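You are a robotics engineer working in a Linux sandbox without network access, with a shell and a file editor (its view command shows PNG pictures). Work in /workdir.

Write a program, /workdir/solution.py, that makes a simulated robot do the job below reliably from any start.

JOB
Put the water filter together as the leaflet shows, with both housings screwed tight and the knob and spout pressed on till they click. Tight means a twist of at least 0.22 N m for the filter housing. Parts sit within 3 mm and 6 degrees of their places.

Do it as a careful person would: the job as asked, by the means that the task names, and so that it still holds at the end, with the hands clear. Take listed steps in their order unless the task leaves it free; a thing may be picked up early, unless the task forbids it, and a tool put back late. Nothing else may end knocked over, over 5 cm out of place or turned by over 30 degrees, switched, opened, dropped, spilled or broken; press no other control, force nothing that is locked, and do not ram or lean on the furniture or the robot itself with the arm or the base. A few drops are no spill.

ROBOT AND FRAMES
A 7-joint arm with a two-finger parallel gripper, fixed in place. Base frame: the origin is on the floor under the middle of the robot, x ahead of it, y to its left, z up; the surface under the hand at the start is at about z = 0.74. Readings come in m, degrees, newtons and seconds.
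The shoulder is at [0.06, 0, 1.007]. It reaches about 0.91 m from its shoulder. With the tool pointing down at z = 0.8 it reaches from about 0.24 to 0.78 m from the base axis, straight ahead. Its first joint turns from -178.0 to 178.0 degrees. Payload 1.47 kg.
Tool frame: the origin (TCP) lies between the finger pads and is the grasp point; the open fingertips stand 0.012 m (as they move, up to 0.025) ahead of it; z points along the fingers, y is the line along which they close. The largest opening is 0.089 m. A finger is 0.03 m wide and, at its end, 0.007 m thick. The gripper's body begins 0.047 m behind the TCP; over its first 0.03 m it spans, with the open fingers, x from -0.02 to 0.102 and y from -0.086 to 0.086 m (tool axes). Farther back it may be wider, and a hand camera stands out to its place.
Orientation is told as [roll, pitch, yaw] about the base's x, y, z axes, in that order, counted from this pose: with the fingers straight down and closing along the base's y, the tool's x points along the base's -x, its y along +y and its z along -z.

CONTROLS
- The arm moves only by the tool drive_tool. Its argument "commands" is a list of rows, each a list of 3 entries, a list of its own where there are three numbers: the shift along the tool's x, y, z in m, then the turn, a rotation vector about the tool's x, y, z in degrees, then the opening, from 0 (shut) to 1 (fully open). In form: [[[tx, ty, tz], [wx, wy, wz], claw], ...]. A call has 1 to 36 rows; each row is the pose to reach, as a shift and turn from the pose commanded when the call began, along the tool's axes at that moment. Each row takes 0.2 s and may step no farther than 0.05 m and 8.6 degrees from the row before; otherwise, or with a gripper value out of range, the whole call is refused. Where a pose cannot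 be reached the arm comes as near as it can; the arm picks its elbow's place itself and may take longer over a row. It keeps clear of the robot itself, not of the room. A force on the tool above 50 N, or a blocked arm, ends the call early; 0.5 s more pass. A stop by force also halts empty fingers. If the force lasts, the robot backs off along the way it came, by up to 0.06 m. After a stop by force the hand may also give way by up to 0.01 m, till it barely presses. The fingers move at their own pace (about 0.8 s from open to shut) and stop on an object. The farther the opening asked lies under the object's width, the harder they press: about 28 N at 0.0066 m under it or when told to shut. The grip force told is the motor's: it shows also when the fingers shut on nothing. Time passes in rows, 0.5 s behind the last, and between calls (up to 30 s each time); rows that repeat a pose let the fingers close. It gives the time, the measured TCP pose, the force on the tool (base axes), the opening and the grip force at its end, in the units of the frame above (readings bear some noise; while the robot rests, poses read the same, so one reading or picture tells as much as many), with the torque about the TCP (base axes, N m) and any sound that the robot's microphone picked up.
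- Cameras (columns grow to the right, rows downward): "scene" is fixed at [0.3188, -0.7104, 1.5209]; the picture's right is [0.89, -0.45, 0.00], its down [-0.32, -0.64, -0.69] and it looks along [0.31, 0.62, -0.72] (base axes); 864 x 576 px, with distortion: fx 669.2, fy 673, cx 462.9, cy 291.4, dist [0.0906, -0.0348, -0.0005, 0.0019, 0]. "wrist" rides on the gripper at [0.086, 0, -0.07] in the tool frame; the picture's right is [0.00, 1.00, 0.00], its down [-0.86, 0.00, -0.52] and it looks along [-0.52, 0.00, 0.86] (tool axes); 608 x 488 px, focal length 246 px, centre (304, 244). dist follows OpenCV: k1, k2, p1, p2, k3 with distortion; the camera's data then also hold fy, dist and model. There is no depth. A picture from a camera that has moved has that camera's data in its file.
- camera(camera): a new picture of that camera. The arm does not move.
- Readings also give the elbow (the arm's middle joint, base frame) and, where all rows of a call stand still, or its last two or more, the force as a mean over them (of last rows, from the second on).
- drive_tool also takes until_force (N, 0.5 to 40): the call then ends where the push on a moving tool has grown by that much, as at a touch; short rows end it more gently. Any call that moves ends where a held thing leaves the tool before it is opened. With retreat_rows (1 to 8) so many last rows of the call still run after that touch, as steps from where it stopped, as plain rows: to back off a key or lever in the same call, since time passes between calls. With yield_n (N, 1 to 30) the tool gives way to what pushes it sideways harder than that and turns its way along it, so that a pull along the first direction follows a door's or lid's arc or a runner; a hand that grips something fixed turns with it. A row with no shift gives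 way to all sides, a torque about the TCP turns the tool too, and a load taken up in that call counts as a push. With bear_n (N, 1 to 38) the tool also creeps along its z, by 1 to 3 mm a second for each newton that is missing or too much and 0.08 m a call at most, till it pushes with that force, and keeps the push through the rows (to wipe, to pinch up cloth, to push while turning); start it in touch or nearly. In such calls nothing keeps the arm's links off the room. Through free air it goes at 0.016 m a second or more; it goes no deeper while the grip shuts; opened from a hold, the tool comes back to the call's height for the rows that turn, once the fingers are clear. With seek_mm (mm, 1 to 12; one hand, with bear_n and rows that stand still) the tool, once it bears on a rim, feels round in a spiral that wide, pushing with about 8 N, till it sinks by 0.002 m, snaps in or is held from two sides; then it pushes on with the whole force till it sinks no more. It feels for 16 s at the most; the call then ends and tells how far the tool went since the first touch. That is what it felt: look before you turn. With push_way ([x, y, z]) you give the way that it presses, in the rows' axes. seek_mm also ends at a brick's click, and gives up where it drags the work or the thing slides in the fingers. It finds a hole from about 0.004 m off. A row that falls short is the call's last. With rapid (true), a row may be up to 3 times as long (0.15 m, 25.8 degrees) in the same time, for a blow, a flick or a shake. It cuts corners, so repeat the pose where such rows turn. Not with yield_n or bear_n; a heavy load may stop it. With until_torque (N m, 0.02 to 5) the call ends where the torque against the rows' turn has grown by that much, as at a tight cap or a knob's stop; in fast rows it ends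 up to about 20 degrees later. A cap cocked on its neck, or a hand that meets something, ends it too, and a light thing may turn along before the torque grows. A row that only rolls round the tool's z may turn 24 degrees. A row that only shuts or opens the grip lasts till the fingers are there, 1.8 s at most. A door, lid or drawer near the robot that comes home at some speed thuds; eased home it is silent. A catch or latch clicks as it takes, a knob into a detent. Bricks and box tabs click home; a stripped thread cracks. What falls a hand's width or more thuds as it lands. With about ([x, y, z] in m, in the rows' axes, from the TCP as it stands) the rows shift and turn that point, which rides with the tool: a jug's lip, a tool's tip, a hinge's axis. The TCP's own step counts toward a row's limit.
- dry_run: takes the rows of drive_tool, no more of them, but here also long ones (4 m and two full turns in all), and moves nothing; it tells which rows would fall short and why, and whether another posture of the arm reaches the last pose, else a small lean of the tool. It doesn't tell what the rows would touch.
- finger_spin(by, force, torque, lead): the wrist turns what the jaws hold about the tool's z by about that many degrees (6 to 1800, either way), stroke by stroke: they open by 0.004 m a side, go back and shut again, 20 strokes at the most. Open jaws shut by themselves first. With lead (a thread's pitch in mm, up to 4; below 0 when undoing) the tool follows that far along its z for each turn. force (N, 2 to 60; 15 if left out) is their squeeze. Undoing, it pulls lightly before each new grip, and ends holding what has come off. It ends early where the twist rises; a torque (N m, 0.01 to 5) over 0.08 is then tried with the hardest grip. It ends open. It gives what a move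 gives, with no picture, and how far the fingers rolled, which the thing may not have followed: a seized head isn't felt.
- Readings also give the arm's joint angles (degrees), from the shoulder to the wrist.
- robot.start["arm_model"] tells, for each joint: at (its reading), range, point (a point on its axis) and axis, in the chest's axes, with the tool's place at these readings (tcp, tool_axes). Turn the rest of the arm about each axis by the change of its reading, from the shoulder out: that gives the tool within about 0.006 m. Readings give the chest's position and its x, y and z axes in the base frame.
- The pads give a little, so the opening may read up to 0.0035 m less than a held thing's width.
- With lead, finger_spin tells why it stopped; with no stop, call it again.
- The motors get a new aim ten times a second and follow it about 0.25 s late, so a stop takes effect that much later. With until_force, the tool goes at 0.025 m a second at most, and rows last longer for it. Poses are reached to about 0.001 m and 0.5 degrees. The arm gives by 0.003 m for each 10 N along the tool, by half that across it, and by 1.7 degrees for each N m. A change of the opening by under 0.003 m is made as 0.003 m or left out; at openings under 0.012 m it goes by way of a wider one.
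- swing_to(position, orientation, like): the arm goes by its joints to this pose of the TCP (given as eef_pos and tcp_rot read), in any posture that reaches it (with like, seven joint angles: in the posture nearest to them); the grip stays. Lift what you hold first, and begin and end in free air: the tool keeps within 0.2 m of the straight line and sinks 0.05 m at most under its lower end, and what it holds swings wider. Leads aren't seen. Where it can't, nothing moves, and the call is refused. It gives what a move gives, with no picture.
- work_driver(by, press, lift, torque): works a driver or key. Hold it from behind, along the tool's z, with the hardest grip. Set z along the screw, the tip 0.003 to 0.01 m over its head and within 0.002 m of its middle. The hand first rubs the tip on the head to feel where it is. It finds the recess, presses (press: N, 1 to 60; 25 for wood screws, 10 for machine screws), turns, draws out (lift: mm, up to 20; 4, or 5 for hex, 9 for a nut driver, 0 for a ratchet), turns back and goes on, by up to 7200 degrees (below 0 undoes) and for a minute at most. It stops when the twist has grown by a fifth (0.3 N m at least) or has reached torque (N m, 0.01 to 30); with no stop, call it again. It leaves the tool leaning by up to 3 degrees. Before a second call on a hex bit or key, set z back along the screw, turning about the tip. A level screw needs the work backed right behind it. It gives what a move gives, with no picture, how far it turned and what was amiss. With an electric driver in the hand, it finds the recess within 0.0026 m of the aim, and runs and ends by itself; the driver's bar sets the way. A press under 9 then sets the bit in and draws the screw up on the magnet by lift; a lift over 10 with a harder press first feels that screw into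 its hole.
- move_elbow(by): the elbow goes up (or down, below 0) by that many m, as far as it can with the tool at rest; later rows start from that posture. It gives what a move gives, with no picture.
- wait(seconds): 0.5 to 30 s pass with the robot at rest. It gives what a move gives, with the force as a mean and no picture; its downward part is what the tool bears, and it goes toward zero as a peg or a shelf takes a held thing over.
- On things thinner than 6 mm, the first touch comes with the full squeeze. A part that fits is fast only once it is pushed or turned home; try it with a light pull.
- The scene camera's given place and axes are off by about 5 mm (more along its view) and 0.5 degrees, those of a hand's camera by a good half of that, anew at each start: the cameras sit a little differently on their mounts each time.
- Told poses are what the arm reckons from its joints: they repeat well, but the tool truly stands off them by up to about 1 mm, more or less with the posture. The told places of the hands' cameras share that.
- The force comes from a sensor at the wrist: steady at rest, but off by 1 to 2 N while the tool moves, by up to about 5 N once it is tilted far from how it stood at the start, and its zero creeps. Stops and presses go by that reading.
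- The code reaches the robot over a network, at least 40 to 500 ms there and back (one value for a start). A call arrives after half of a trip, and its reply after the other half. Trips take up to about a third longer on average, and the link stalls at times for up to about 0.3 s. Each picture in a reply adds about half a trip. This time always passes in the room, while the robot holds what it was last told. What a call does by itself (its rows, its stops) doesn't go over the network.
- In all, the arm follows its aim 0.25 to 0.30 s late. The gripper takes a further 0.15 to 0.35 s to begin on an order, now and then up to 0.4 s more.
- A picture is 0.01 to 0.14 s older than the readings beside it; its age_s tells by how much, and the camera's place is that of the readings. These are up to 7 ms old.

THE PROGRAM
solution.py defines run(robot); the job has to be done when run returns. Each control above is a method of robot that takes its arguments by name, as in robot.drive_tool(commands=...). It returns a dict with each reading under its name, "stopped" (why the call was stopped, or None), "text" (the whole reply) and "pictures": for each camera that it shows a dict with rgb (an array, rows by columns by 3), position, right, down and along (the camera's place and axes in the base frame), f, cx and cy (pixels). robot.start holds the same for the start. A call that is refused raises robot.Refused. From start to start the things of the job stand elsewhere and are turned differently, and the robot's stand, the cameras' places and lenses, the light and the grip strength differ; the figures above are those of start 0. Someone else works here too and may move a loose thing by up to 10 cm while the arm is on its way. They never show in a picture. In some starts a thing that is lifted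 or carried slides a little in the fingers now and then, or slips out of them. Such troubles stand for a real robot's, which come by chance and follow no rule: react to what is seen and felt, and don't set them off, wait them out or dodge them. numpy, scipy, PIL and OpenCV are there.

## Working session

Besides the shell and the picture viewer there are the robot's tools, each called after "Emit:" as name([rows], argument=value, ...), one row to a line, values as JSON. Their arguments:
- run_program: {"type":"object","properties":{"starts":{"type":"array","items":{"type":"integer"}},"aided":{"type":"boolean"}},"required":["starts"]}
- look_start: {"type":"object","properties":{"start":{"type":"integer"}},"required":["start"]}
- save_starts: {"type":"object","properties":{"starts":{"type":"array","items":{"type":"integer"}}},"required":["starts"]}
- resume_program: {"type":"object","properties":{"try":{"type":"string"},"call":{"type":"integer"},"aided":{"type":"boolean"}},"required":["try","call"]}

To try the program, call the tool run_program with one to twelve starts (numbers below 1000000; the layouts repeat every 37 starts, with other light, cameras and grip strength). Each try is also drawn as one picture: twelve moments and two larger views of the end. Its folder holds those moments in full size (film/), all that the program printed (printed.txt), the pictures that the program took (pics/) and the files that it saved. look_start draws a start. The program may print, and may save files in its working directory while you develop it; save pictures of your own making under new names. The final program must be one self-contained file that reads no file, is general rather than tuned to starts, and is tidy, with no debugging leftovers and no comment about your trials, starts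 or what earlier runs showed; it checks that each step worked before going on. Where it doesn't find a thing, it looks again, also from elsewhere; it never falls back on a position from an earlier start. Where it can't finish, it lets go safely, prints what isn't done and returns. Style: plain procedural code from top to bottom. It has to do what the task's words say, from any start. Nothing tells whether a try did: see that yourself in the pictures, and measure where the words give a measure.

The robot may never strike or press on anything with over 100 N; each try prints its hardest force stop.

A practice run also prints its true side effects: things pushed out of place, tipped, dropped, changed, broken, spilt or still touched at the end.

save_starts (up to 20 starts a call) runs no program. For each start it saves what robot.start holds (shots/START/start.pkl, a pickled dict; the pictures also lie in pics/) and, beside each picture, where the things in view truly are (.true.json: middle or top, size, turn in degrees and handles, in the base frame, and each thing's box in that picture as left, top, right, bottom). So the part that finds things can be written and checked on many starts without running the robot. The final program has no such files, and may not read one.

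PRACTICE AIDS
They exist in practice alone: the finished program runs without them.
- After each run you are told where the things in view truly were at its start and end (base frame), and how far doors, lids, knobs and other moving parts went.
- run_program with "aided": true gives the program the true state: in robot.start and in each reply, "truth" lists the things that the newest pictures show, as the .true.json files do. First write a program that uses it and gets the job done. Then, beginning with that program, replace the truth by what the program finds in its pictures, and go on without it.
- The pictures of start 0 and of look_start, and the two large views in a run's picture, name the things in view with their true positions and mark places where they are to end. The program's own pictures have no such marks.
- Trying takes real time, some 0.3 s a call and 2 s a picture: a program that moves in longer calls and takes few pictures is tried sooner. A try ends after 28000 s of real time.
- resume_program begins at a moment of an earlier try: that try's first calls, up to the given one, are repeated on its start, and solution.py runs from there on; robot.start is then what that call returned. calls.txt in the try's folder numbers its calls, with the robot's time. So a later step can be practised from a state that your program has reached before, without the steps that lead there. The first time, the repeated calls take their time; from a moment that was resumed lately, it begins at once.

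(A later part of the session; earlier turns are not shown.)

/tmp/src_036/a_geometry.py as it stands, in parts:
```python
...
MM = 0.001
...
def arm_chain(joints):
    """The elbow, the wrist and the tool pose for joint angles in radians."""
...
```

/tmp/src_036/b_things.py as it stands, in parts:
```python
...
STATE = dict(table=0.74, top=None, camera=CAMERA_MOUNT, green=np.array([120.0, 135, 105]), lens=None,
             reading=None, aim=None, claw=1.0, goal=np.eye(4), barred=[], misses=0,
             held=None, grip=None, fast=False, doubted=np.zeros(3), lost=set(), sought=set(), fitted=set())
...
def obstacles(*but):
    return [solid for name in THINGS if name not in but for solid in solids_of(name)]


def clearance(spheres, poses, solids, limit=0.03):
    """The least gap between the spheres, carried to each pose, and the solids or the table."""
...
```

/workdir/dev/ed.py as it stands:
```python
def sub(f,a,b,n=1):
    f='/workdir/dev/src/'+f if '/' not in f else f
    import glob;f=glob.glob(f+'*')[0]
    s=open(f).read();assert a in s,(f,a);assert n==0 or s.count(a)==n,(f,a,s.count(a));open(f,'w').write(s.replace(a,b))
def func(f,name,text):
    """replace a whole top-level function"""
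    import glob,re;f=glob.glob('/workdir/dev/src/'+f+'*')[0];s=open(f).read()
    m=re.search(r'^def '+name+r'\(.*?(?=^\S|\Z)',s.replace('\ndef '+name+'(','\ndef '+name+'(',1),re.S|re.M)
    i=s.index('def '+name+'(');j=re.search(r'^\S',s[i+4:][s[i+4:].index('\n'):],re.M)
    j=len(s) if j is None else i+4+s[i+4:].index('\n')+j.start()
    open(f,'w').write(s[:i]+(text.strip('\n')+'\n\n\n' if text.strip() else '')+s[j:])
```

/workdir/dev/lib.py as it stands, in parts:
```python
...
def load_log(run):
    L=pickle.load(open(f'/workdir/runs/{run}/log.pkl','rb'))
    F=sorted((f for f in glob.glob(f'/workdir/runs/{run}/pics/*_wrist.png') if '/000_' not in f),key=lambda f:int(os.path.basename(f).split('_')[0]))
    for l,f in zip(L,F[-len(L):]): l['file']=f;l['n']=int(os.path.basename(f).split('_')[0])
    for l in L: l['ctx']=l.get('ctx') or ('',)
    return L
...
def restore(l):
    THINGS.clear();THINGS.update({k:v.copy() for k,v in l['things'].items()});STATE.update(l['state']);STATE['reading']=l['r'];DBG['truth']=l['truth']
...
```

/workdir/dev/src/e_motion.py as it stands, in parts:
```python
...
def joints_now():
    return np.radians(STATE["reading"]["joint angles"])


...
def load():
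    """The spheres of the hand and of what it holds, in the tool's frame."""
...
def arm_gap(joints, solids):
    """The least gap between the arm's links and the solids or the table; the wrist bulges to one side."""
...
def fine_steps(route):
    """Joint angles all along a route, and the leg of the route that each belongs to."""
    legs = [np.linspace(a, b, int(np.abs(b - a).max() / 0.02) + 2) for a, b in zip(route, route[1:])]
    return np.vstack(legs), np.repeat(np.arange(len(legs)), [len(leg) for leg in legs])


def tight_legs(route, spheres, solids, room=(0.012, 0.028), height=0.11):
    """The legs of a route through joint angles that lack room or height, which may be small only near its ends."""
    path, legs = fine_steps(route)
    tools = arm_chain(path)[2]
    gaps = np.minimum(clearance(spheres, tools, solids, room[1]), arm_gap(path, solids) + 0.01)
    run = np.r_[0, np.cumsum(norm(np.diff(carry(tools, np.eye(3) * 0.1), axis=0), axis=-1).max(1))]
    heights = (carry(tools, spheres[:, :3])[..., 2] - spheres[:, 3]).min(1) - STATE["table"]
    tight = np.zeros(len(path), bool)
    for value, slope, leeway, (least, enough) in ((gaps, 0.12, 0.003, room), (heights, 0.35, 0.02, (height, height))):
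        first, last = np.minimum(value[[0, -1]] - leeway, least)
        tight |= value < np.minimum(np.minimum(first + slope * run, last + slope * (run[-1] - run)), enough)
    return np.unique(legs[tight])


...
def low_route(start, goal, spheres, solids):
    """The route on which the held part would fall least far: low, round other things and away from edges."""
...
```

```bash
cd /workdir; cat dev/src/g_plan.py dev/src/h_handle.py
```

```text
# ---------------------------------------------------------------- choosing grips

GRIP_ZONES = {"white cartridge": [(19, 0, 95)], "black cartridge": [(19, 0, 95)], "knob": [(15, 0, 21.5)],
              "housing": [(28, 0, 112), (16.2, 115, 134)], "spout": [(14, 16, 50), (4.3, 52, 127)]}
PAD_POINTS = np.array([(0, 16), (0, 7), (9, 7), (-9, 7), (0, 3.5)]) * MM
STAND_OFF = 0.06


def grips_of(kind):
    """The ways to hold a part, in groups of (width, opening, tool poses in the part's frame, costs).

    A ring is pinched by its wall; other parts are held across their axis, with the tool leaning in any way.
    """
    if kind == "ring":
        pinch = shift(0, 0.0224, fingertip(0.011) + 0.003) @ frame(TOOL_DOWN) @ turn(Z, [0, 180])
        return [(0.011, 0.022, pinch, np.zeros(2))]
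    groups = []
    for radius, low, high in np.multiply(GRIP_ZONES[kind], MM):
        tip = fingertip(2 * radius)
        spin, height, lean, pad, flip = (grid.ravel() for grid in np.meshgrid(
            np.arange(0, 360, 15) if kind == "spout" else [0],
            np.linspace(low + 0.008 - 0.004 * (kind == "knob"), high - 0.006, int((high - low) / 0.016) + 2),
            np.arange(0, 181, 10), range(len(PAD_POINTS)), [0, 180]))
        aside, depth = PAD_POINTS[pad].T
        grips = (turn(Z, spin) @ shift(z=height) @ turn(Y, lean) @ frame(TOOL_DOWN)
                 @ shift(-aside, 0, depth - tip) @ turn(Z, flip))
        axis = carry(inv(grips), np.arange(low, high, MM)[:, None] * UP)
        contact = ((np.abs(axis[..., 0]) < 0.014) & (np.abs(axis[..., 2] - tip + 0.017) < 0.016)).sum(1)
        cost = ramp(-contact, -26, -8) ** 2 + 0.15 * (depth < 0.01) + 15 * np.abs(aside)
        cost += 40 * (height - (0.04 if kind == "spout" else MIDDLE[kind][2])) ** 2
        usable = (contact >= 9) & ((depth > 0.005) | (kind == "knob"))
        groups += [(2 * radius, 2 * radius + margin, grips[usable], cost[usable] + extra)
                   for margin, extra in ((0.016, 0.0), (0.007, 0.8))]
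    return groups


def look_alikes(kind):
    """The turns after which a part is just as it was."""
    spins = turn(Z, [0] if kind == "spout" else np.arange(0, 360, 10))
    if kind.endswith("cartridge"):
        return np.concatenate([spins, spins @ end_over_end(kind)])
    return spins


def rate(tools, width, opening, solids, rise):
    """The cost of gripping or letting go at each tool pose, which is reached from behind or from above."""
    shut = hand_balls(width)
    spheres = np.vstack([hand_balls(opening), shut[shut[:, 2] > fingertip(width) - 0.006]])
    spheres[:, 3] += 0.004 * (spheres[:, 3] > 0.012)
    cost = awkwardness(tools)
    gaps = np.where(np.isfinite(cost), 0.014, 0.0)
    stations = [(0, back) for back in np.linspace(0, STAND_OFF, 4)] + [(up, 0) for up in np.linspace(0, rise, 4)[1:]]
    for up, back in stations:
        alive = gaps > 0.0015
        if alive.any():
            poses = shift(z=up) @ tools[alive] @ shift(z=-back)
            gap = clearance(spheres, poses, solids, 0.014) * (spare_reach(poses) > 0.004)
            gaps[alive] = np.minimum(gaps[alive], gap)
    return np.where(gaps > 0.0015, cost + 1.2 * ramp(-gaps, -0.014, 0) ** 3, np.inf)


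def fits_round(kind, grips, width, opening):
    """Whether the hand can come to these grips and shut there without striking the part itself."""
    fine = np.ones(len(grips), bool)
    for gape, back, needed in ((width, 0, -0.001), (opening, 0, 0.002), (opening, 0.015, 0.002), (opening, 0.03, 0.002)):
        spheres = hand_balls(gape)
        points = carry(grips[fine] @ shift(z=-back), spheres[:, :3])
        fine[fine] = (distance(SHAPES[kind], points, 0.022) - spheres[:, 3]).min(-1) > needed
    return fine


def pinned(name):
    """The things that lie on a part, so that it cannot be lifted."""
    points = carry(shift(z=np.arange(0.004, 0.04, 0.003)), points_of(name))
    return [other for other in loose(name)
            if (distance(solids_of(other), points) - BALLS[KIND[name]][:, 3]).min() < -0.0018]


def best_places(aim, grips, width, opening, solids):
    """The cost of putting a part down at each of the aim's poses with each grip."""
    tools = aim["poses"][:, None] @ grips
    return rate(tools, width, opening, solids, aim["rise"]) + aim["costs"][:, None]


def place_posture(aim, tool, solids):
    return posture_for([shift(z=aim["rise"]) @ tool, tool, tool @ shift(z=-STAND_OFF)], solids)


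def plan_pick(name, aim, solids):
    """The best way to pick a part up so that it can be put down at the aim, or None."""
    kind = KIND[name]
    poses = THINGS[name] @ look_alikes(kind)
    options = []
    for width, opening, grips, costs in grips_of(kind):
        outlook = (awkwardness(aim["poses"][:, None] @ grips) + aim["costs"][:, None]).min(0)
        grips, costs, outlook = (values[np.isfinite(outlook)] for values in (grips, costs, outlook))
        picks = rate(poses[:, None] @ grips, width, opening, solids, 0.04) + costs
        usable = np.flatnonzero(np.isfinite(picks).any(0))
        usable = usable[fits_round(kind, grips[usable], width, opening)]
        for index in usable:
            options.append((picks[:, index].min() + outlook[index], width, opening, grips[index], picks[:, index]))
    best = dict(cost=np.inf)
    for least, width, opening, grip, picks in sorted(options, key=lambda option: option[0])[:400]:
        if least >= best["cost"]:
            break
        places = best_places(aim, grip[None], width, opening, solids)[:, 0]
        goals = (i for i in np.argsort(places)[:6] if picks.min() + places[i] < best["cost"])
        goal = next((i for i in goals if place_posture(aim, aim["poses"][i] @ grip, solids) is not None), None)
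        for index in np.argsort(picks)[:6 if goal is not None else 0]:
            tool = poses[index] @ grip
            if picks[index] + places[goal] < best["cost"]:
                joints = posture_for([tool @ shift(z=-STAND_OFF), tool, shift(z=0.04) @ tool], solids)
                if joints is not None and find_route(joints):
                    best = dict(cost=picks[index] + places[goal], width=width, opening=opening,
                                grip=grip, tool=tool, joints=joints)
    return best if "tool" in best else None


def first_plan(name, aims, *ignored):
    """The way to pick a part up for the first of the aims for which there is one, or None."""
    for aim in aims:
        plan = plan_pick(name, aim, obstacles(name, *ignored))
        if plan:
            return plan
    return None


def loose(*but):
    return [name for name in THINGS if KIND[name] not in LEVEL and name not in {*but} | STATE["fitted"]]


def in_the_way(name, aims):
    """The loose parts without which a part could be gripped."""
    gaps = {other: distance(solids_of(other), points_of(name), 0.15).min() for other in loose(name)}
    near = [other for other in sorted(gaps, key=gaps.get) if gaps[other] < 0.14][:4]
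    if not near or not first_plan(name, aims, *near):
        return []
    return [other for other in near if first_plan(name, aims, other)] or near


def hemmed_in(*but):
    """The loose parts that the hand could not get at once both housings stand on the base."""
    solids = obstacles(*loose())
    for boss in (OUTER_BOSS, INNER_BOSS):
        solids += place(SHAPES["housing"], seat_pose(boss, 3.5))
    near = [name for name in loose(*but) if norm(middle_of(name) - seat_pose(INNER_BOSS, 0)[:3, 3]) < 0.35]
    return [name for name in near if KIND[name] in ("housing", "knob", "spout") and name not in STATE["lost"]
            and not any(plan_pick(name, aim, solids) for aim in spare_aims(name, middle_of(name)))]


def plan_shoves(name, count=20000):
    """Straight paths of the shut hand that push a part a little way towards free room, and their costs."""
    points, middle, hand, solids = points_of(name), middle_of(name), hand_balls(0), obstacles(name)
    ways = rotation(Z, RANDOM.uniform(0, 2 * np.pi, count))[:, :, 0]
    spots = RANDOM.choice(points, count) - ways * RANDOM.uniform(0.01, 0.04, (count, 1))
    spots[:, 2] -= 0.003
    tools = (frame(place=spots) @ turn(Z, heading(middle - SHOULDER) + RANDOM.uniform(-80, 80, count))
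             @ turn(Y, RANDOM.choice([0, 0, -20, -40, -55], count)) @ turn(Z, RANDOM.choice([0, 90, 180, 270], count))
             @ frame(TOOL_DOWN) @ shift(z=-fingertip(0)))
    tools[:, 2, 3] += np.maximum(0.0025 - clearance(hand[-8:], tools, []), 0)
    slides = frame(place=ways[:, None] * np.linspace(0, 0.075, 6)[:, None])
    paths, ends = slides @ tools[:, None], middle + 0.06 * ways
    costs = 15 * spots[:, 2] + 40 * np.abs(np.cross(middle - spots, ways)[:, 2]) - 30 * distance(solids, ends)
    costs += 15 * np.abs(norm((ends - SHOULDER)[:, :2], axis=1) - 0.5)
    good = np.flatnonzero(np.isfinite(awkwardness(paths).max(1)) & (on_table(ends) > 0.06))
    for back in (0, 0.02):
        good = good[clearance(hand, tools[good] @ shift(z=-back), obstacles()) > 0.002]
    good = good[clearance(hand, paths[good, 1], solids_of(name)) < 0]
    good = good[clearance(hand, paths[good], solids).min(1) > 0.002]
    gaps = clearance(BALLS[KIND[name]], slides[good] @ THINGS[name], solids)
    good = good[gaps.min(1) > gaps[:, 0] - 0.002]
    return paths[good], costs[good]


def plan_place(aims):
    """The first of the aims where the held part can be put down, as (aim, pose of the part, joint angles)."""
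    grip, solids = inv(STATE["held"][1]), obstacles()
    for aim in aims:
        costs = best_places(aim, grip[None], *STATE["grip"], solids)[:, 0]
        costs += 0.1 * norm(aim["poses"][:, :3, :3] @ grip[:3, :3] - tool_now()[:3, :3], axis=(1, 2))
        for index in np.argsort(costs)[:np.isfinite(costs).sum()]:
            joints = place_posture(aim, aim["poses"][index] @ grip, solids)
            if joints is not None and find_route(joints):
                return aim, aim["poses"][index], joints
    raise Setback("no place for the held part")


def spare_aims(name, near):
    """Aims on a free spot of the table, from which the part is easy to take anew: upright first, then lying."""
    kind = KIND[name]
    reach, azimuth = (grid.ravel() for grid in np.meshgrid(np.arange(0.4, 0.63, 0.02), np.arange(-70, 71, 2.0)))
    spots = carry(shift(*SHOULDER[:2], STATE["table"]) @ turn(Z, azimuth) @ shift(reach), np.zeros(3))
    room = distance(obstacles(name), spots + 0.01 * UP, 0.2)
    cost = 3 * ramp(-room, -0.17, -0.03) + 4 * ramp(-on_table(spots), -0.14, -0.02) + norm(spots - near, axis=1)
    spot = spots[np.argmin(cost + 3 * np.abs(reach - 0.5))]
    aims = []
    for pose in rest_poses(kind)[:1 if kind == "spout" else 2]:
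        upright = pose[2, 2] > 0.5
        sides = pose @ turn(Z, [0] if upright else [0, 180] if kind == "spout" else [90, 270])
        poses = (shift(*spot) @ turn(Z, np.arange(0, 360, 15))[:, None] @ sides).reshape(-1, 4, 4)
        costs = 0.5 + 0.5 * poses[:, :3, 2] @ unit((spot - SHOULDER) * [1, 1, 0])
        aims.append(dict(poses=shift(z=0.008) @ poses, costs=costs, sink=0.008, rise=0.035, leeway=np.inf))
    return aims


# ---------------------------------------------------------------- picking up and putting down

HOVER = 0.04


def circles(*sizes):
    """Points spread round the origin, on circles given as (radius, count)."""
    return [(radius * np.cos(angle), radius * np.sin(angle))
            for radius, count in sizes for angle in np.arange(count) * 2 * np.pi / count]


def still_holding():
    return opening_now() > max(STATE["grip"][0] - 0.005, 0.003)


def pick(robot, name, plan):
    """Takes a part with the planned grip, after a last look at it, and lifts it."""
    kind, noted = KIND[name], THINGS[name]
    jaws(robot, plan["opening"])
    travel(robot, plan["joints"])
    view = look(robot)
    pose, met = fit(name, [view], noted, (1, 1, 0.1, 0.1, 0.1, 0.5), windows=(5, 3, 2, 2))
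    score, shown = agreement(name, [view], [evidence(name, view, 1)], pose)
    there = (met > 0.55 or met > 0.25 and score > 0.15) and gap_between(pose, noted, MIDDLE[kind])[0] < 3
    if shown > 0.3 and not there and norm(middle_of(name) - STATE["doubted"]) > 0.004:
        STATE["doubted"] = middle_of(name)
        raise Setback(f"the {name} is no longer where it was")
    tool = pose @ inv(noted) @ plan["tool"] if there and met > 0.4 else plan["tool"]
    STATE["misses"] += 1
    move(robot, tool @ shift(z=0.005 - STAND_OFF))
    if feel(robot, tool, 5, 0.005, dwell=2):
        move(robot, STATE["aim"] @ shift(z=-0.002), dwell=1)
        if norm(tool_now()[:3, 3] - tool[:3, 3]) > 0.005:
            raise Setback(f"the hand met something on its way to the {name}")
    elif kind == "ring":
        touched = feel(robot, tool @ shift(z=0.0055), 3, 0.0005, dwell=2)
        move(robot, STATE["aim"] @ shift(z=-0.0012 if touched else -0.003), dwell=1)
    in_hand = inv(tool_now()) @ tool @ inv(plan["grip"])
    STATE["grip"] = (plan["width"], plan["opening"])
    if abs(jaws(robot, 0) - plan["width"]) > 0.005:
        raise Setback(f"the fingers missed the {name}")
    STATE["held"] = (name, shift(z=in_hand[2, 3] - inv(plan["grip"])[2, 3]) @ inv(plan["grip"]))
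    STATE["fast"] = False
    del THINGS[name]
    if feel(robot, shift(z=0.04) @ STATE["aim"], 12, 0.005):
        raise Setback(f"the {name} is caught")
    STATE["misses"] = 0


def check_hold(robot):
    """Measures whether the held part has slid in the fingers, and notes how it sits there now."""
    name, in_hand = STATE["held"]
    view = look(robot, 0.5)
    if not still_holding():
        raise Setback(f"the {name} has left the fingers")
    tool = view["tool"]
    slack, margin = ((3, 1, 2, 4, 4, 3), 0) if KIND[name] == "ring" else ((4, 0.2, 4, 0.1, 0.1, 0.1), 0.08)
    best = fit(name, [view], tool @ in_hand, (0.3, 0.2, 0.3, 0.1, 0.1, 0.1), tool[:3, :3], windows=(2, 2))[1] + margin
    starts = circles((0, 1), (0.006, 6))
    if KIND[name].endswith(("cartridge", "housing")):
        starts += [-unit(tool[2, [X, Z]]) * sag for sag in np.arange(0.013, 0.05, 0.007)]
    for x, z in starts:
        pose, met = fit(name, [view], tool @ shift(x, 0, z) @ in_hand, slack, tool[:3, :3], windows=(4, 3, 2, 2))
        score = met - 0.008 * min(gap_between(pose, tool @ in_hand)[0], 10)
        if score > max(best, 0.25):
            STATE["held"], best = (name, inv(tool) @ pose), score


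def lower(robot, aim, tool):
    """Lowers the held part by feel, trying to each side where it rests on a rim; tells whether it went in."""
    bottom, force = shift(z=-aim["sink"]) @ tool, 4 if KIND[STATE["held"][0]] == "ring" else 8.5
    move(robot, shift(z=aim["rise"] - 0.004) @ tool, 0.005, dwell=1)
    for x, y in circles((0, 1), (0.0012, 6), (0.0025, 12), (0.004, 12)):
        height = STATE["aim"][2, 3] - bottom[2, 3]
        move(robot, shift(x, y, height) @ bottom)
        if height < 0.035 or not feel(robot, shift(x, y, 0.025) @ bottom, 4, 0.005):
            feel(robot, shift(x, y, -0.007) @ bottom, force, 0.0013, dwell=2)
        if tool_now()[2, 3] - bottom[2, 3] < aim["leeway"]:
            return True
        move(robot, shift(z=0.004) @ STATE["aim"], dwell=1)
        rest(robot)
    move(robot, shift(z=aim["rise"]) @ tool, 0.01)
    return False


def let_go(robot, opening, back=STAND_OFF):
    """Opens the fingers and draws the hand back."""
    if STATE["held"]:
        name, in_hand = STATE["held"]
        THINGS[name], STATE["held"] = tool_now() @ in_hand, None
    jaws(robot, opening)
    move(robot, STATE["aim"] @ shift(z=-back), 0.01)


def put_down(robot, aims):
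    """Carries the held part to the first of the aims that its grip allows, and leaves it there."""
    name = STATE["held"][0]
    check_hold(robot)
    for _ in range(6):
        aim, pose, joints = plan_place(aims)
        travel(robot, joints)
        check_hold(robot)
        tool = pose @ inv(STATE["held"][1])
        if max(gap_between(shift(z=aim["rise"]) @ tool, tool_now())) < 4:
            if lower(robot, aim, tool):
                return let_go(robot, 0.016 if KIND[name] == "ring" else STATE["grip"][1])
            print(f"the {name} does not go in, and is taken anew")
            aims = aims[1:]
    raise Setback(f"the {name} does not stay put in the fingers")


def hover(robot, name, paths, opening, costs=0.0):
    """Goes to just behind the start of the handiest of some paths of the tool at a part, and gives that path."""
    jaws(robot, opening)
    room = clearance(hand_balls(opening), paths, obstacles(name, "base")).min(1)
    costs = np.where(room > 0.002, costs + awkwardness(paths).mean(1) + ramp(-room, -0.015, 0), np.inf)
    for path in paths[np.argsort(costs)[:np.isfinite(costs).sum()]]:
        joints = posture_for([path[0] @ shift(z=-HOVER), *path[::4], path[-1]], obstacles())
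        if joints is not None and find_route(joints):
            travel(robot, joints)
            rest(robot)
            return path
    raise Setback(f"no way to the {name}")


def press(robot, name, tools, point):
    """Presses on a point of a part with the shut fingertips, towards its foot, harder and harder till it clicks."""
    tool = hover(robot, name, tools[:, None], 0)[0]
    move(robot, shift(z=0.008) @ tool, 0.01, dwell=1)
    idle = rest(robot)
    if not feel(robot, shift(z=-0.008) @ tool, 3, 0.001, dwell=2):
        raise Setback(f"the fingertips missed the {name}")
    way = unit(point - THINGS[name][:3, 3])
    for force in (8, 12, 16, 20, 24, 28, 32, 36, 40, 43, 46, 47):
        if not STATE["fast"]:
            push(robot, force * way, point, idle)
    for force in (10, 2):
        push(robot, force * way, point, idle)
    move(robot, shift(z=HOVER) @ tool, 0.005)


def shove(robot, name):
    """Pushes a part that cannot be gripped towards free room."""
    STATE["misses"] = 0
    paths, costs = plan_shoves(name)
    path = hover(robot, name, paths, 0, costs)
    if feel(robot, path[0], 5, 0.004, dwell=2):
        raise Setback(f"the hand met something beside the {name}")
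    if feel(robot, path[-1], 8, 0.004):
        move(robot, shift(*0.05 * (path[0] - path[-1])[:3, 3]) @ STATE["aim"])
    feel(robot, STATE["aim"] @ shift(z=-HOVER), 10, 0.005)


def note_fall():
    """Notes that the held part has slipped out: it counts as lost, and as lying right below the hand."""
    name, in_hand = STATE["held"]
    points = carry(tool_now() @ in_hand, BALLS[KIND[name]][:, :3])
    fall = (points[:, 2] - BALLS[KIND[name]][:, 3] - support(name, points)).min()
    THINGS[name], STATE["held"] = shift(z=-fall) @ tool_now() @ in_hand, None
    STATE["lost"].add(name)


def withdraw(robot):
    """After a setback: lets go of what is not safely held, and takes the hand into free air."""
    rest(robot)
    if STATE["held"] and not still_holding():
        note_fall()
    if not STATE["held"] and STATE["claw"] == 0:
        jaws(robot, opening_now() + 0.008)
    tool, spheres, solids = tool_now(), load(), obstacles()
    if clearance(spheres, tool, solids) < 0.02 or len(ways_out(joints_now(), spheres, solids)) == 1:
        inward = 0.03 * unit(SHOULDER - tool[:3, 3])
        ways = [shift(z=0.05) @ tool, tool @ shift(z=-0.05), shift(z=0.035) @ tool @ shift(z=-0.035),
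                shift(*inward + 0.03 * UP) @ tool]
        room = [sum(clearance(spheres, tool + (way - tool) * share, solids) for share in (0.2, 0.5, 1))
                - (spare_reach(way) < 0) for way in ways]
        feel(robot, ways[np.argmax(room)], 15, 0.005)
```

```bash
cd /workdir; cat dev/src/i_job.py dev/src/f_survey.py
```

```text
# ---------------------------------------------------------------- the job

STEPS = [("outer ring", "ring", OUTER_BOSS, 0), ("inner ring", "ring", INNER_BOSS, 0),
         ("white cartridge", "white cartridge", OUTER_BOSS, 14.5),
         ("black cartridge", "black cartridge", INNER_BOSS, 14.5),
         ("outer housing", "housing", OUTER_BOSS, 3.5), ("inner housing", "housing", INNER_BOSS, 3.5),
         ("knob", "knob", STEM, 0), ("spout", "spout", SPOUT_HOLE, -15.5)]
TIGHT = 0.3
CROWN = np.array([0.026, 0, 0.1555])
ACROSS_CROWN = shift(*CROWN) @ turn(Z, [0, 180]) @ frame(TOOL_DOWN)

# Per part: the height over its seat for which the grip is planned, how far it may sink from there,
# the height over that from which it is lowered, and how much too high it may come to rest.
APPROACH = dict(ring=(0.042, 0.0145, 0.015, 0.02), cartridge=(0.0, 0.0, 0.045, 0.012),
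                housing=(0.009, 0.0, 0.125, 0.025), knob=(0.002, 0.0, 0.035, 0.007), spout=(0.002, 0.0, 0.04, 0.007))

# How far a part may be off its seat (aside and above in mm, lean in degrees): once put on, and in the end.
PUT_ON = dict(ring=(13, 15, 35), cartridge=(2.5, 2.5, 4), housing=(5, 14, 6), knob=(3, 7, 10), spout=(12, 7, 9))
HOME = (2.8, 2.8, 5)


def is_at(name, seat, limits):
    """Whether a part is within these limits of its seat."""
    middle = MIDDLE[KIND[name]] * UP
    offset = (carry(THINGS[name], middle) - carry(seat, middle)) / MM
    lean = angle_between(THINGS[name][:3, 2], UP)
    return norm(offset[:2]) < limits[0] and -4 < offset[2] < limits[1] and lean < limits[2]


def seat_aim(name, seat):
    """The aim that brings a part to its seat, turned in any way that keeps it clear of the others."""
    kind = KIND[name]
    above, sink, rise, leeway = APPROACH[kind.split()[-1]]
    yaws = np.arange(-180, 180, 15)
    poses = shift(z=above) @ seat @ turn(Z, yaws)
    costs = np.zeros(len(yaws))
    if kind == "spout":
        room = clearance(BALLS[kind], poses, obstacles(name, "base"))
        costs = np.where(room > 0.008, 0.3 * np.abs(yaws) / 180, np.inf)
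    return dict(poses=poses, costs=costs, rise=rise, sink=sink, leeway=leeway)


def from_above(point, ahead):
    """Upright tool poses, turned in all ways, that have point that far ahead of the TCP."""
    return shift(*point) @ turn(Z, np.arange(0, 360, 15)) @ frame(TOOL_DOWN) @ shift(z=-ahead)


def bring(robot, name, seat):
    """Takes a part one step nearer to its seat: onto it, or to where it can be gripped better."""
    aims = [seat_aim(name, seat)] + spare_aims(name, carry(THINGS["base"], (-0.2, 0, 0)))
    if not STATE["held"]:
        if STATE["misses"] > 1:
            return shove(robot, name)
        if set_aside(robot, pinned(name)):
            return None
        plan = first_plan(name, aims)
        if plan is None:
            return set_aside(robot, in_the_way(name, aims)) or shove(robot, name)
        pick(robot, name, plan)
    return put_down(robot, aims)


def set_aside(robot, names):
    """Moves the first of some parts that can be gripped to a free spot; tells whether there was one."""
    for name in names:
        inspect(robot, name)
        aims = spare_aims(name, middle_of(name))
        plan = None if pinned(name) else first_plan(name, aims)
        if plan:
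            pick(robot, name, plan)
            put_down(robot, aims)
            return True
    return False


def ease_down(robot, name, seat):
    """Presses a ring that hangs askew on its boss down with the fingertips, one on each side."""
    yaws = heading(THINGS[name][:3, 2]) + np.array([90, -90, 70, -70, 110, -110]) + RANDOM.uniform(-10, 10)
    tools = shift(*seat[:3, 3]) @ turn(Z, yaws) @ frame(TOOL_DOWN) @ shift(z=-fingertip(0.05) - 0.002)
    tool = hover(robot, name, tools[:, None], 0.05)[0]
    for opening in (0.043, 0.049):
        move(robot, shift(z=0.024) @ tool, 0.01)
        jaws(robot, opening)
        feel(robot, tool, 6, 0.002, dwell=2)
    move(robot, shift(z=HOVER) @ tool, 0.01)


def screw(robot, name, seat):
    """Turns a housing by its top till the twist rises; one that got tight too early is loosened instead.

    A housing that is down but not tight may have dropped past its thread: it is lifted and set on again.
    """
    top = np.r_[seat[:2, 3], THINGS[name][2, 3] + 0.1355]
    tool = hover(robot, name, from_above(top, 0.0075)[:, None], 0.05)[0]
    if feel(robot, tool, 5, 0.004, dwell=2):
        raise Setback(f"the hand met something over the {name}")
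    if STATE["fast"]:
        note(robot.finger_spin(by=-540, force=40, lead=-3))
        STATE["fast"] = False
    else:
        if is_at(name, seat, HOME):
            jaws(robot, 0)
            feel(robot, shift(z=0.012) @ tool, 8, 0.001)
            feel(robot, tool, 4, 0.0005, dwell=2)
        for _ in range(3):
            if not STATE["fast"]:
                reply = note(robot.finger_spin(by=540, force=15, torque=TIGHT, lead=3))
                STATE["fast"] = "torque asked for" in (reply["stopped"] or "")
    rest(robot)
    let_go(robot, 0.05, HOVER)


def spout_yaw(seat):
    """By how many degrees the hook has to turn back to the front, without passing the housings."""
    return (heading(THINGS["spout"][:3, 0]) - heading(seat[:3, 0]) + 76) % 360 - 76


def turn_spout(robot, name, seat):
    """Turns the spout by its hook till it points to the front."""
    poses = seat @ turn(Z, np.linspace(spout_yaw(seat), 0, int(abs(spout_yaw(seat)) / 5) + 3))
    path = hover(robot, name, poses @ ACROSS_CROWN[:, None] @ shift(z=-0.009), 0.036)
    if feel(robot, path[0], 5, 0.004, dwell=2) or not 0.004 < jaws(robot, 0) < 0.014:
        raise Setback("the fingers missed the spout's hook")
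    for part in batches(path[1:], 30):
        drive(robot, np.concatenate([part, part[-1:], part[-1:]]))
    THINGS[name] = seat
    let_go(robot, 0.03, HOVER)


def advance(robot, name, seat):
    """Looks at a part and does the next thing that it needs; tells whether it was already home and fast."""
    kind = KIND[name].split()[-1]
    inspect(robot, name, seat @ turn(Z, np.arange(0, 360, 15 if kind == "spout" else 360)))
    home = is_at(name, seat, HOME)
    if not is_at(name, seat, PUT_ON[kind]):
        if kind not in ("cartridge", "housing") or not set_aside(robot, hemmed_in(name)):
            bring(robot, name, seat)
    elif kind == "ring" and not home:
        ease_down(robot, name, seat)
    elif kind == "housing" and not (home and STATE["fast"]):
        screw(robot, name, seat)
    elif kind == "knob" and not STATE["fast"]:
        THINGS[name], top = seat, carry(seat, (0, 0, 0.023))
        press(robot, name, from_above(top, fingertip(0)), top)
    elif kind == "spout" and abs(spout_yaw(seat)) > 3:
        turn_spout(robot, name, seat)
    elif kind == "spout" and not STATE["fast"]:
        THINGS[name] = seat
        press(robot, name, seat @ ACROSS_CROWN @ shift(z=-fingertip(0)), carry(seat, CROWN))
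    else:
        return home
    return False


def remoteness(name, seat):
    """How far a part is from a seat; one that sits on the other boss, or has not been seen, is farthest."""
    if name not in THINGS:
        return np.inf
    apart = [norm((middle_of(name) - pose[:3, 3])[:2])
             for pose in (seat, seat_pose(OUTER_BOSS, 0), seat_pose(INNER_BOSS, 0))]
    return apart[0] + (min(apart) < 0.02 < apart[0])


def do_step(robot, kind, seat):
    """Brings a part of this kind to its seat and makes it fast; tells whether that worked."""
    names = [name for name in KIND if KIND[name] == kind and name not in STATE["fitted"]]
    STATE.update(fast=False, barred=[], misses=0)
    patience = 18
    while patience > 0:
        name = min(names, key=lambda name: remoteness(name, seat))
        held = STATE["held"] and STATE["held"][0]
        try:
            if held in names:
                bring(robot, held, seat)
            elif held:
                put_down(robot, spare_aims(held, tool_now()[:3, 3]))
            elif advance(robot, name, seat):
                THINGS[name] = seat
                STATE["fitted"].add(name)
                return True
        except (Setback, robot.Refused) as setback:
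            recover(robot, setback)
        patience -= 6 if name in STATE["sought"] & set(missing()) else 1
    return False


def recover(robot, setback):
    """Reports a setback and takes the hand out of it; the place that led to it is avoided for a while."""
    print("trying again:", setback)
    STATE["barred"] = STATE["barred"][-2:] + [STATE["goal"]]
    for _ in range(2):
        try:
            return withdraw(robot)
        except (Setback, robot.Refused) as further:
            print("while drawing back:", further)


def get_bearings(robot):
    """Surveys the table, from other places where that fails; tells whether it worked."""
    for azimuths, outward in SWEEPS * 2:
        try:
            survey(robot, azimuths, outward)
            return True
        except (Setback, robot.Refused) as setback:
            recover(robot, setback)
    return False


def stand_clear(robot):
    """Puts down what the hand may still hold, if need be right below it, and takes the hand up high."""
    for attempt in range(4):
        try:
            if STATE["held"] and attempt < 2:
                put_down(robot, spare_aims(STATE["held"][0], tool_now()[:3, 3]))
            if STATE["held"]:
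                feel(robot, shift(z=STATE["table"] - tool_now()[2, 3]) @ STATE["aim"], 4, 0.005)
                let_go(robot, STATE["grip"][1])
            if overview(robot, [heading(tool_now()[:3, 3]) * (1 - attempt / 3)], 0.5):
                return
        except (Setback, robot.Refused) as setback:
            recover(robot, setback)


def run(robot):
    note(robot.start)
    STATE["aim"] = tool_now()
    steps = list(STEPS)
    if get_bearings(robot):
        while steps and do_step(robot, steps[0][1], seat_pose(*steps[0][2:])):
            steps.pop(0)
    stand_clear(robot)
    print("not done: " + ", ".join(step[0] for step in steps) if steps else "the filter is put together")


# ---------------------------------------------------------------- keeping track of the things

TWINS = ("ring", "housing")
SWEEPS = [((-48, -16, 16, 48), 0.565), ((-64, -32, 0, 32, 64), 0.64), ((-57, -22, 22, 57), 0.535)]


def overlaps(name, pose):
    """Whether a thing at this pose would be inside another one."""
    solids = [solid for solid in obstacles(name, *STATE["lost"]) if solid["colour"] not in (None, "metal")]
    return (distance(solids, carry(pose, BALLS[KIND[name]][:, :3])) < -0.004).mean() > 0.15


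def locate(name, views, around=(0.45, 0.0), radius=1.1, hints=()):
    """Searches the pictures for a thing and notes its pose; tells whether it was found.

    A thing that is not found counts as lost, but its last pose is still avoided.
    """
    kind = KIND[name]
    found = [(pose, score) for pose, score in search(name, views, around, radius) if not overlaps(name, pose)]
    votes = [evidence(name, view) for view in views]
    best, noted = 0.0, middle_of(name) if name in THINGS else np.zeros(3)
    likely = [pose for pose, score in found[:3] if score > max(0.15, found[0][1] - 0.25)]
    for index, guess in enumerate([*hints, *likely]):
        pose, met = measure(name, views, guess)
        score = agreement(name, views, votes, pose)[0]
        if kind == "spout":
            sure = met > 0.35 and (met + score > 0.45 or index < len(hints))
        else:
            sure = met > 0.35 and met + score > 0.45 or met > 0.2 and score > 0.3
        merit = met + 0.5 * score + 0.4 * (kind in TWINS and norm(carry(pose, MIDDLE[kind]) - noted) < 0.04)
        if sure and merit > best and not overlaps(name, pose):
            THINGS[name], best = pose, merit
    STATE["lost"] = STATE["lost"] - {name} if best else STATE["lost"] | {name}
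    return best > 0


def keep_track(views, *but):
    """Corrects the poses of the loose things that the pictures show, and notices those that are gone."""
    for name in [name for name in THINGS if name not in {"base", *but} | STATE["fitted"] | STATE["lost"]]:
        showing = [view for view in views if share_shown(name, view["tool"][None], view["opening"])[0] > 0.7]
        if showing:
            score, shown = agreement(name, showing, [evidence(name, view, 1) for view in showing], THINGS[name])
            pose, met = measure(name, showing, THINGS[name])
            if shown > 0.4 and score + met < 0.25:
                locate(name, views, middle_of(name), 0.15)
            elif len(showing) > 1 and met > 0.55:
                THINGS[name] = pose


def missing():
    held = STATE["held"][:1] if STATE["held"] else ()
    return [name for name in KIND if name in STATE["lost"] or name not in THINGS and name not in held]


def find_missing(robot, wanted):
    """Looks over the whole table for all that has gone missing, and from elsewhere too for the wanted thing."""
    for azimuths, outward in SWEEPS:
        if wanted in missing() or set(missing()) - STATE["sought"]:
            views = overview(robot, np.add(azimuths, RANDOM.uniform(-6, 6)), outward)
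            keep_track(views)
            for name in missing():
                locate(name, views)
        STATE["sought"] = set(missing())
    if wanted not in THINGS:
        raise Setback(f"the {wanted} is nowhere to be seen")


def settle_knob(views):
    """Notes the knob with its foot at the end that has the hole; tells whether the pictures show which that is."""
    ways, vote = [THINGS["knob"], THINGS["knob"] @ end_over_end("knob")], 0.0
    spokes = rotation(Z, np.arange(12) * np.pi / 6) @ [1, 0, 0]
    for view in views:
        for sign, pose in zip((1, -1), ways):
            facing = unit(pose[:3, 3] - (view["tool"] @ STATE["camera"])[:3, 3]) @ pose[:3, 2]
            middle, rim = (sample(view["image"][..., 1], project(view, carry(pose, spokes * np.array(radii)[:, None])))
                           for radii in ([0.001, 0.003] * 6, [0.009] * 12))
            if facing > 0.25:
                vote += sign * facing * np.sign(0.6 * np.percentile(rim, 25) - middle.min())
    THINGS["knob"] = ways[int(vote < 0)]
    return abs(vote) > 0.3


def inspect(robot, name, hints=()):
    """Measures a thing from close by, and searches for it where it is not at its noted place."""
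    jaws(robot, FULL_OPENING)
    for attempt in range(4):
        if attempt != 1 or name not in THINGS:
            find_missing(robot, name)
        expected = middle_of(name)
        away = (0.13 + 0.8 * SIZE[KIND[name]]) * (1.5 if name in STATE["lost"] else 1)
        views = close_views(robot, name, expected, away, 2 + (attempt > 0), slant=36 if attempt else 22)
        found = views and locate(name, views, expected, 0.15, [THINGS[name], *hints])
        keep_track(views, name)
        if found and norm(middle_of(name) - expected) < 0.04 and (name != "knob" or settle_knob(views)):
            return
    raise Setback(f"the {name} could not be measured")


def calibrate(robot):
    """Measures the base from many sides, which also gives how the camera sits and how high the table is."""
    views, results = [], []
    for along_base, away in ((0.04, 0.17), (-0.07, 0.15)):
        views += close_views(robot, "base", carry(THINGS["base"], (0, along_base, 0.03)), away, 4, varied=True)
    for flip in (0, 180):
        STATE["camera"] = CAMERA_MOUNT
        pose, met = fit("base", views, THINGS["base"] @ turn(Z, flip), (15, 15, 5, 0.05, 0.05, 5), calibrate=True,
                        windows=(24, 16, 10, 6, 4, 3, 2, 2, 2))
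        results.append((met, pose, STATE["camera"]))
    met, THINGS["base"], STATE["camera"] = max(results, key=lambda result: result[0])
    if met < 0.5:
        STATE["camera"] = CAMERA_MOUNT
        raise Setback("the base could not be measured")
    STATE["table"] = THINGS["base"][2, 3]
    return views


def survey(robot, azimuths, outward):
    """Finds the table, the base and everything around it."""
    THINGS.clear()
    STATE["lost"] = set()
    views = overview(robot, azimuths, outward)
    STATE["top"] = find_table(views)
    for name in KIND:
        for pose, score in search(name, views)[:1]:
            if score > 0.1:
                THINGS[name] = pose
    if "base" not in THINGS:
        raise Setback("the base is nowhere to be seen")
    close = calibrate(robot)
    for name in KIND:
        if name != "base" and not locate(name, views):
            locate(name, views + close)
    keep_track(views + close)
```

```bash
cd /workdir; cat > /tmp/t60.py <<'EOF'
import sys
exec(open('/workdir/dev/lib.py').read())
run=[r for r in sorted(os.listdir('runs')) if r.startswith('031')][2]
L=load_log(run)
k=0
for a,b in zip(L,L[1:]):
    if a['ctx'][0]=='check_hold' and b['ctx'][0]=='check_hold' and a['state']['held'] and b['state']['held']:
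        restore(a);STATE['barred']=[];n,h=STATE['held']
        orig=tight_legs
        def tight_legs(route, spheres, solids, room=(0.012, 0.028), height=0.11):
            r=orig(route,spheres,solids,room,height)
            if room[0]>0.03:
                path, legs = fine_steps(route);tools=arm_chain(path)[2]
                _print(n,r,np.round(clearance(spheres, tools, solids, room[1])[::8]*1000,3),np.round(arm_gap(path,solids)[::8]*1000))
            return r
        low_route(joints_now(),np.radians(b['r']['joint angles']),load(),obstacles())
        break
EOF
python3 /tmp/t60.py 2>&1 | head -30
```

```text
first ring [ 2  3  4  5  6  7  8  9 10 11 12 13 14 15 16] [35.    35.    11.271 10.474  2.224 -7.969  7.315] [50. 50. 50. 50. 50. 50. 50.]
first ring [ 1  2  3  4  5  6  7  8  9 10 11 12 13 14 15 16] [35.    35.    26.595 26.38   7.759  6.433 22.48 ] [50. 50. 50. 50. 50. 50. 50.]
first ring [ 1  2  3  4  5  6  7  8  9 10 11 12 13 14 15 16] [35.    35.    35.    35.    23.347 22.635 29.463 25.302] [50. 50. 50. 50. 50. 50. 50. 50.]
first ring [ 0  1  2  3  4  5  6  7  8  9 10 11 12 13 14 15] [35. 35. 35. 35. 35. 35. 35. 35.] [50. 50. 50. 50. 50. 50. 50. 50.]
first ring [ 0  1  2  3  4  5  6  7  8  9 10 11 12 13 14] [35. 35. 35. 35. 35. 35. 35. 35.] [50. 50. 50. 50. 50. 50. 50. 50.]
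first ring [ 0  1  2  3  4  5  6  7  8  9 10 11 12 13 14] [35. 35. 35. 35. 35. 35. 35. 35.] [50. 50. 50. 50. 50. 50. 50. 50.]
first ring [ 0  1  2  3  4  5  6  7  8  9 10 11 12 13 14 15] [35. 35. 35. 35. 35. 35. 35. 35.] [50. 50. 50. 50. 50. 50. 50. 50.]
first ring [ 0  1  2  3  4  5  6  7  8  9 10 11 12 13 14 15] [35.    35.    35.    35.    35.    35.    35.    35.    25.302] [50. 50. 50. 50. 50. 50. 50. 50. 50.]
first ring [ 0  1  2  3  4  5  6  7  8  9 10 11 12 13 14 15] [35. 35. 35. 35. 35. 35. 35. 35. 35.] [50. 50. 50. 50. 50. 50. 50. 50. 50.]
first ring [ 0  1  2  3  4  5  6  7  8  9 10 11 12 13 14 15] [35. 35. 35. 35. 35. 35. 35. 35. 35.] [50. 50. 50. 50. 50. 50. 50. 50. 50.]
first ring [ 0  1  2  3  4  5  6  7  8  9 10 11 12 13 14 15 16] [35.    35.    35.    35.    35.    35.    35.    35.    35.    25.302] [50. 50. 50. 50. 50. 50. 50. 50. 50. 50.]
first ring [ 0  1  2  3  4  5  6  7  8  9 10 11 12 13 14 15 16] [35. 35. 35. 35. 35. 35. 35. 35. 35. 35.] [50. 50. 50. 50. 50. 50. 50. 50. 50. 50.]
first ring [ 0  1  2  3  4  5  6  7  8  9 10 11 12 13 14 15 16 17] [35. 35. 35. 35. 35. 35. 35. 35. 35. 35.] [50. 50. 50. 50. 50. 50. 50. 50. 50. 50.]
first ring [ 0  1  2  3  4  5  6  7  8  9 10 11 12 13 14 15 16 17] [35. 35. 35. 35. 35. 35. 35. 35. 35. 35.] [50. 50. 50. 50. 50. 50. 50. 50. 50. 50.]
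first ring [ 1  2  3  4  5  6  7  8  9 10 11 12 13 14 15 16] [35.    35.    35.    35.    35.    33.575 34.973  3.858  6.577  4.449] [50. 50. 50. 50. 50. 50. 50. 50. 50. 50.]
first ring [ 1  2  3  4  5  6  7  8  9 10 11 12 13 14 15 16] [35.    35.    35.    35.    35.    35.    35.    18.351  8.329 12.327] [50. 50. 50. 50. 50. 50. 50. 50. 50. 50.]
first ring [ 0  1  2  3  4  5  6  7  8  9 10 11 12 13 14 15 16] [35.    35.    35.    35.    35.    35.    35.    35.    16.059 13.227 35.   ] [50. 50. 50. 50. 50. 50. 50. 50. 50. 50. 50.]
first ring [ 0  1  2  3  4  5  6  7  8  9 10 11 12 13 14 15 16] [35.    35.    35.    35.    35.    35.    35.    35.    32.043 11.371 35.   ] [50. 50. 50. 50. 50. 50. 50. 50. 50. 50. 50.]
first ring [ 0  1  2  3  4  5  6  7  8  9 10 11 12 13 14 15 16] [35.    35.    35.    35.    35.    35.    35.    35.    35.    22.925 35.    35.   ] [50. 50. 50. 50. 50. 50. 50. 50. 50. 50. 50. 50.]
first ring [ 0  1  2  3  4  5  6  7  8  9 10 11 12 13 14 15 16] [35. 35. 35. 35. 35. 35. 35. 35. 35. 35. 35. 35.] [50. 50. 50. 50. 50. 50. 50. 50. 50. 50. 50. 50.]
first ring [ 0  1  2  3  4  5  6  7  8  9 10 11 12 13 14 15 16] [35. 35. 35. 35. 35. 35. 35. 35. 35. 35. 35. 35. 35.] [50. 50. 50. 50. 50. 50. 50. 50. 50. 50. 50. 50. 50.]
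first ring [ 0  1  2  3  4  5  6  7  8  9 10 11 12 13 14 15 16 17] [35. 35. 35. 35. 35. 35. 35. 35. 35. 35. 35. 35. 35.] [50. 50. 50. 50. 50. 50. 50. 50. 50. 50. 50. 50. 50.]
first ring [ 0  1  2  3  4  5  6  7  8  9 10 11 12 13 14 15 16 17] [35. 35. 35. 35. 35. 35. 35. 35. 35. 35. 35. 35. 35. 35.] [50. 50. 50. 50. 50. 50. 50. 50. 50. 50. 50. 50. 50. 50.]
first ring [ 0  1  2  3  4  5  6  7  8  9 10 11 12 13 14 15 16 17] [35. 35. 35. 35. 35. 35. 35. 35. 35. 35. 35. 35. 35. 35.] [50. 50. 50. 50. 50. 50. 50. 50. 50. 50. 50. 50. 50. 50.]
first ring [ 0  1  2  3  4  5  6  7  8  9 10 11 12 13 14 15 16 17] [35.    35.    35.    35.    35.    35.    35.    35.    35.    35.    35.    35.    35.    35.    25.302] [50. 50. 50. 50. 50. 50. 50. 50. 50. 50. 50. 50. 50. 50. 50.]
first ring [ 0  1  2  3  4  5  6  7  8  9 10 11 12 13 14 15 16 17] [35. 35. 35. 35. 35. 35. 35. 35. 35. 35. 35. 35. 35. 35. 35.] [50. 50. 50. 50. 50. 50. 50. 50. 50. 50. 50. 50. 50. 50. 50.]
first ring [ 0  1  2  3  4  5  6  7  8  9 10 11 12 13 14 15 16 17] [35. 35. 35. 35. 35. 35. 35. 35. 35. 35. 35. 35. 35. 35. 35.] [50. 50. 50. 50. 50. 50. 50. 50. 50. 50. 50. 50. 50. 50. 50.]
first ring [ 0  1  2  3  4  5  6  7  8  9 10 11 12 13 14 15 16 17] [35. 35. 35. 35. 35. 35. 35. 35. 35. 35. 35. 35. 35. 35. 35. 35.] [50. 50. 50. 50. 50. 50. 50. 50. 50. 50. 50. 50. 50. 50. 50. 50.]
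first ring [ 1  2  3  4  5  6  7  8  9 10 11 12 13 14 15 16] [35.    35.    35.    35.    26.347 23.643 13.886 19.769 12.581] [50. 50. 50. 50. 50. 50. 50. 50. 50.]
first ring [ 1  2  3  4  5  6  7  8  9 10 11 12 13 14 15 16] [35.    35.    35.    35.    35.    35.    24.656 17.938 15.622] [50. 50. 50. 50. 50. 50. 50. 50. 50.]
```

```bash
cd /workdir; python3 - <<'EOF'
exec(open('dev/ed.py').read())
sub('e_',"clearance(spheres, tools, solids, room[1]), arm_gap","clearance(spheres, tools, solids, room[1] + MM), arm_gap")
EOF
time python3 /tmp/t20.py; time python3 /tmp/t20.py old
```

```text
len meanlow maxlow length over jointpath dt
ring 24 not low 0 median [19.     0.08   0.132  0.429  0.382  0.812  0.079] max [19.    0.09  0.13  0.5   0.43  1.44  0.09]
cartridge 24 not low 0 median [19.     0.081  0.127  0.308  0.166  0.77   0.082] max [19.    0.1   0.17  0.75  0.4   1.73  0.21]
housing 24 not low 0 median [19.     0.138  0.198  0.325  0.161  2.902  0.24 ] max [19.    0.17  0.25  0.86  0.3   4.95  0.74]
knob 14 not low 0 median [19.     0.067  0.095  0.283  0.134  0.803  0.043] max [19.    0.09  0.14  0.59  0.37  1.38  0.15]
spout 16 not low 3 median [19.     0.072  0.105  0.361  0.252  2.054  0.152] max [19.    0.2   0.35  0.96  0.6   4.18  0.6 ]
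len meanlow maxlow length over jointpath dt
ring 24 not low 0 median [19.     0.111  0.117  0.449  0.446  0.906  0.022] max [19.    0.11  0.12  0.53  0.45  1.54  0.02]
cartridge 24 not low 0 median [19.     0.113  0.122  0.394  0.201  0.914  0.028] max [19.    0.16  0.17  0.71  0.4   1.92  0.04]
housing 24 not low 0 median [19.     0.167  0.217  0.396  0.152  3.107  0.067] max [19.    0.2   0.24  0.73  0.27  5.23  0.09]
knob 14 not low 0 median [19.     0.107  0.123  0.358  0.197  1.013  0.024] max [19.    0.17  0.21  0.73  0.4   2.16  0.03]
spout 16 not low 2 median [19.     0.12   0.159  0.444  0.245  2.205  0.03 ] max [19.    0.19  0.26  0.82  0.45  4.28  0.04]
real	0m26.737s
user	0m26.510s
sys	0m0.424s

real	0m15.942s
user	0m16.039s
sys	0m0.100s
```

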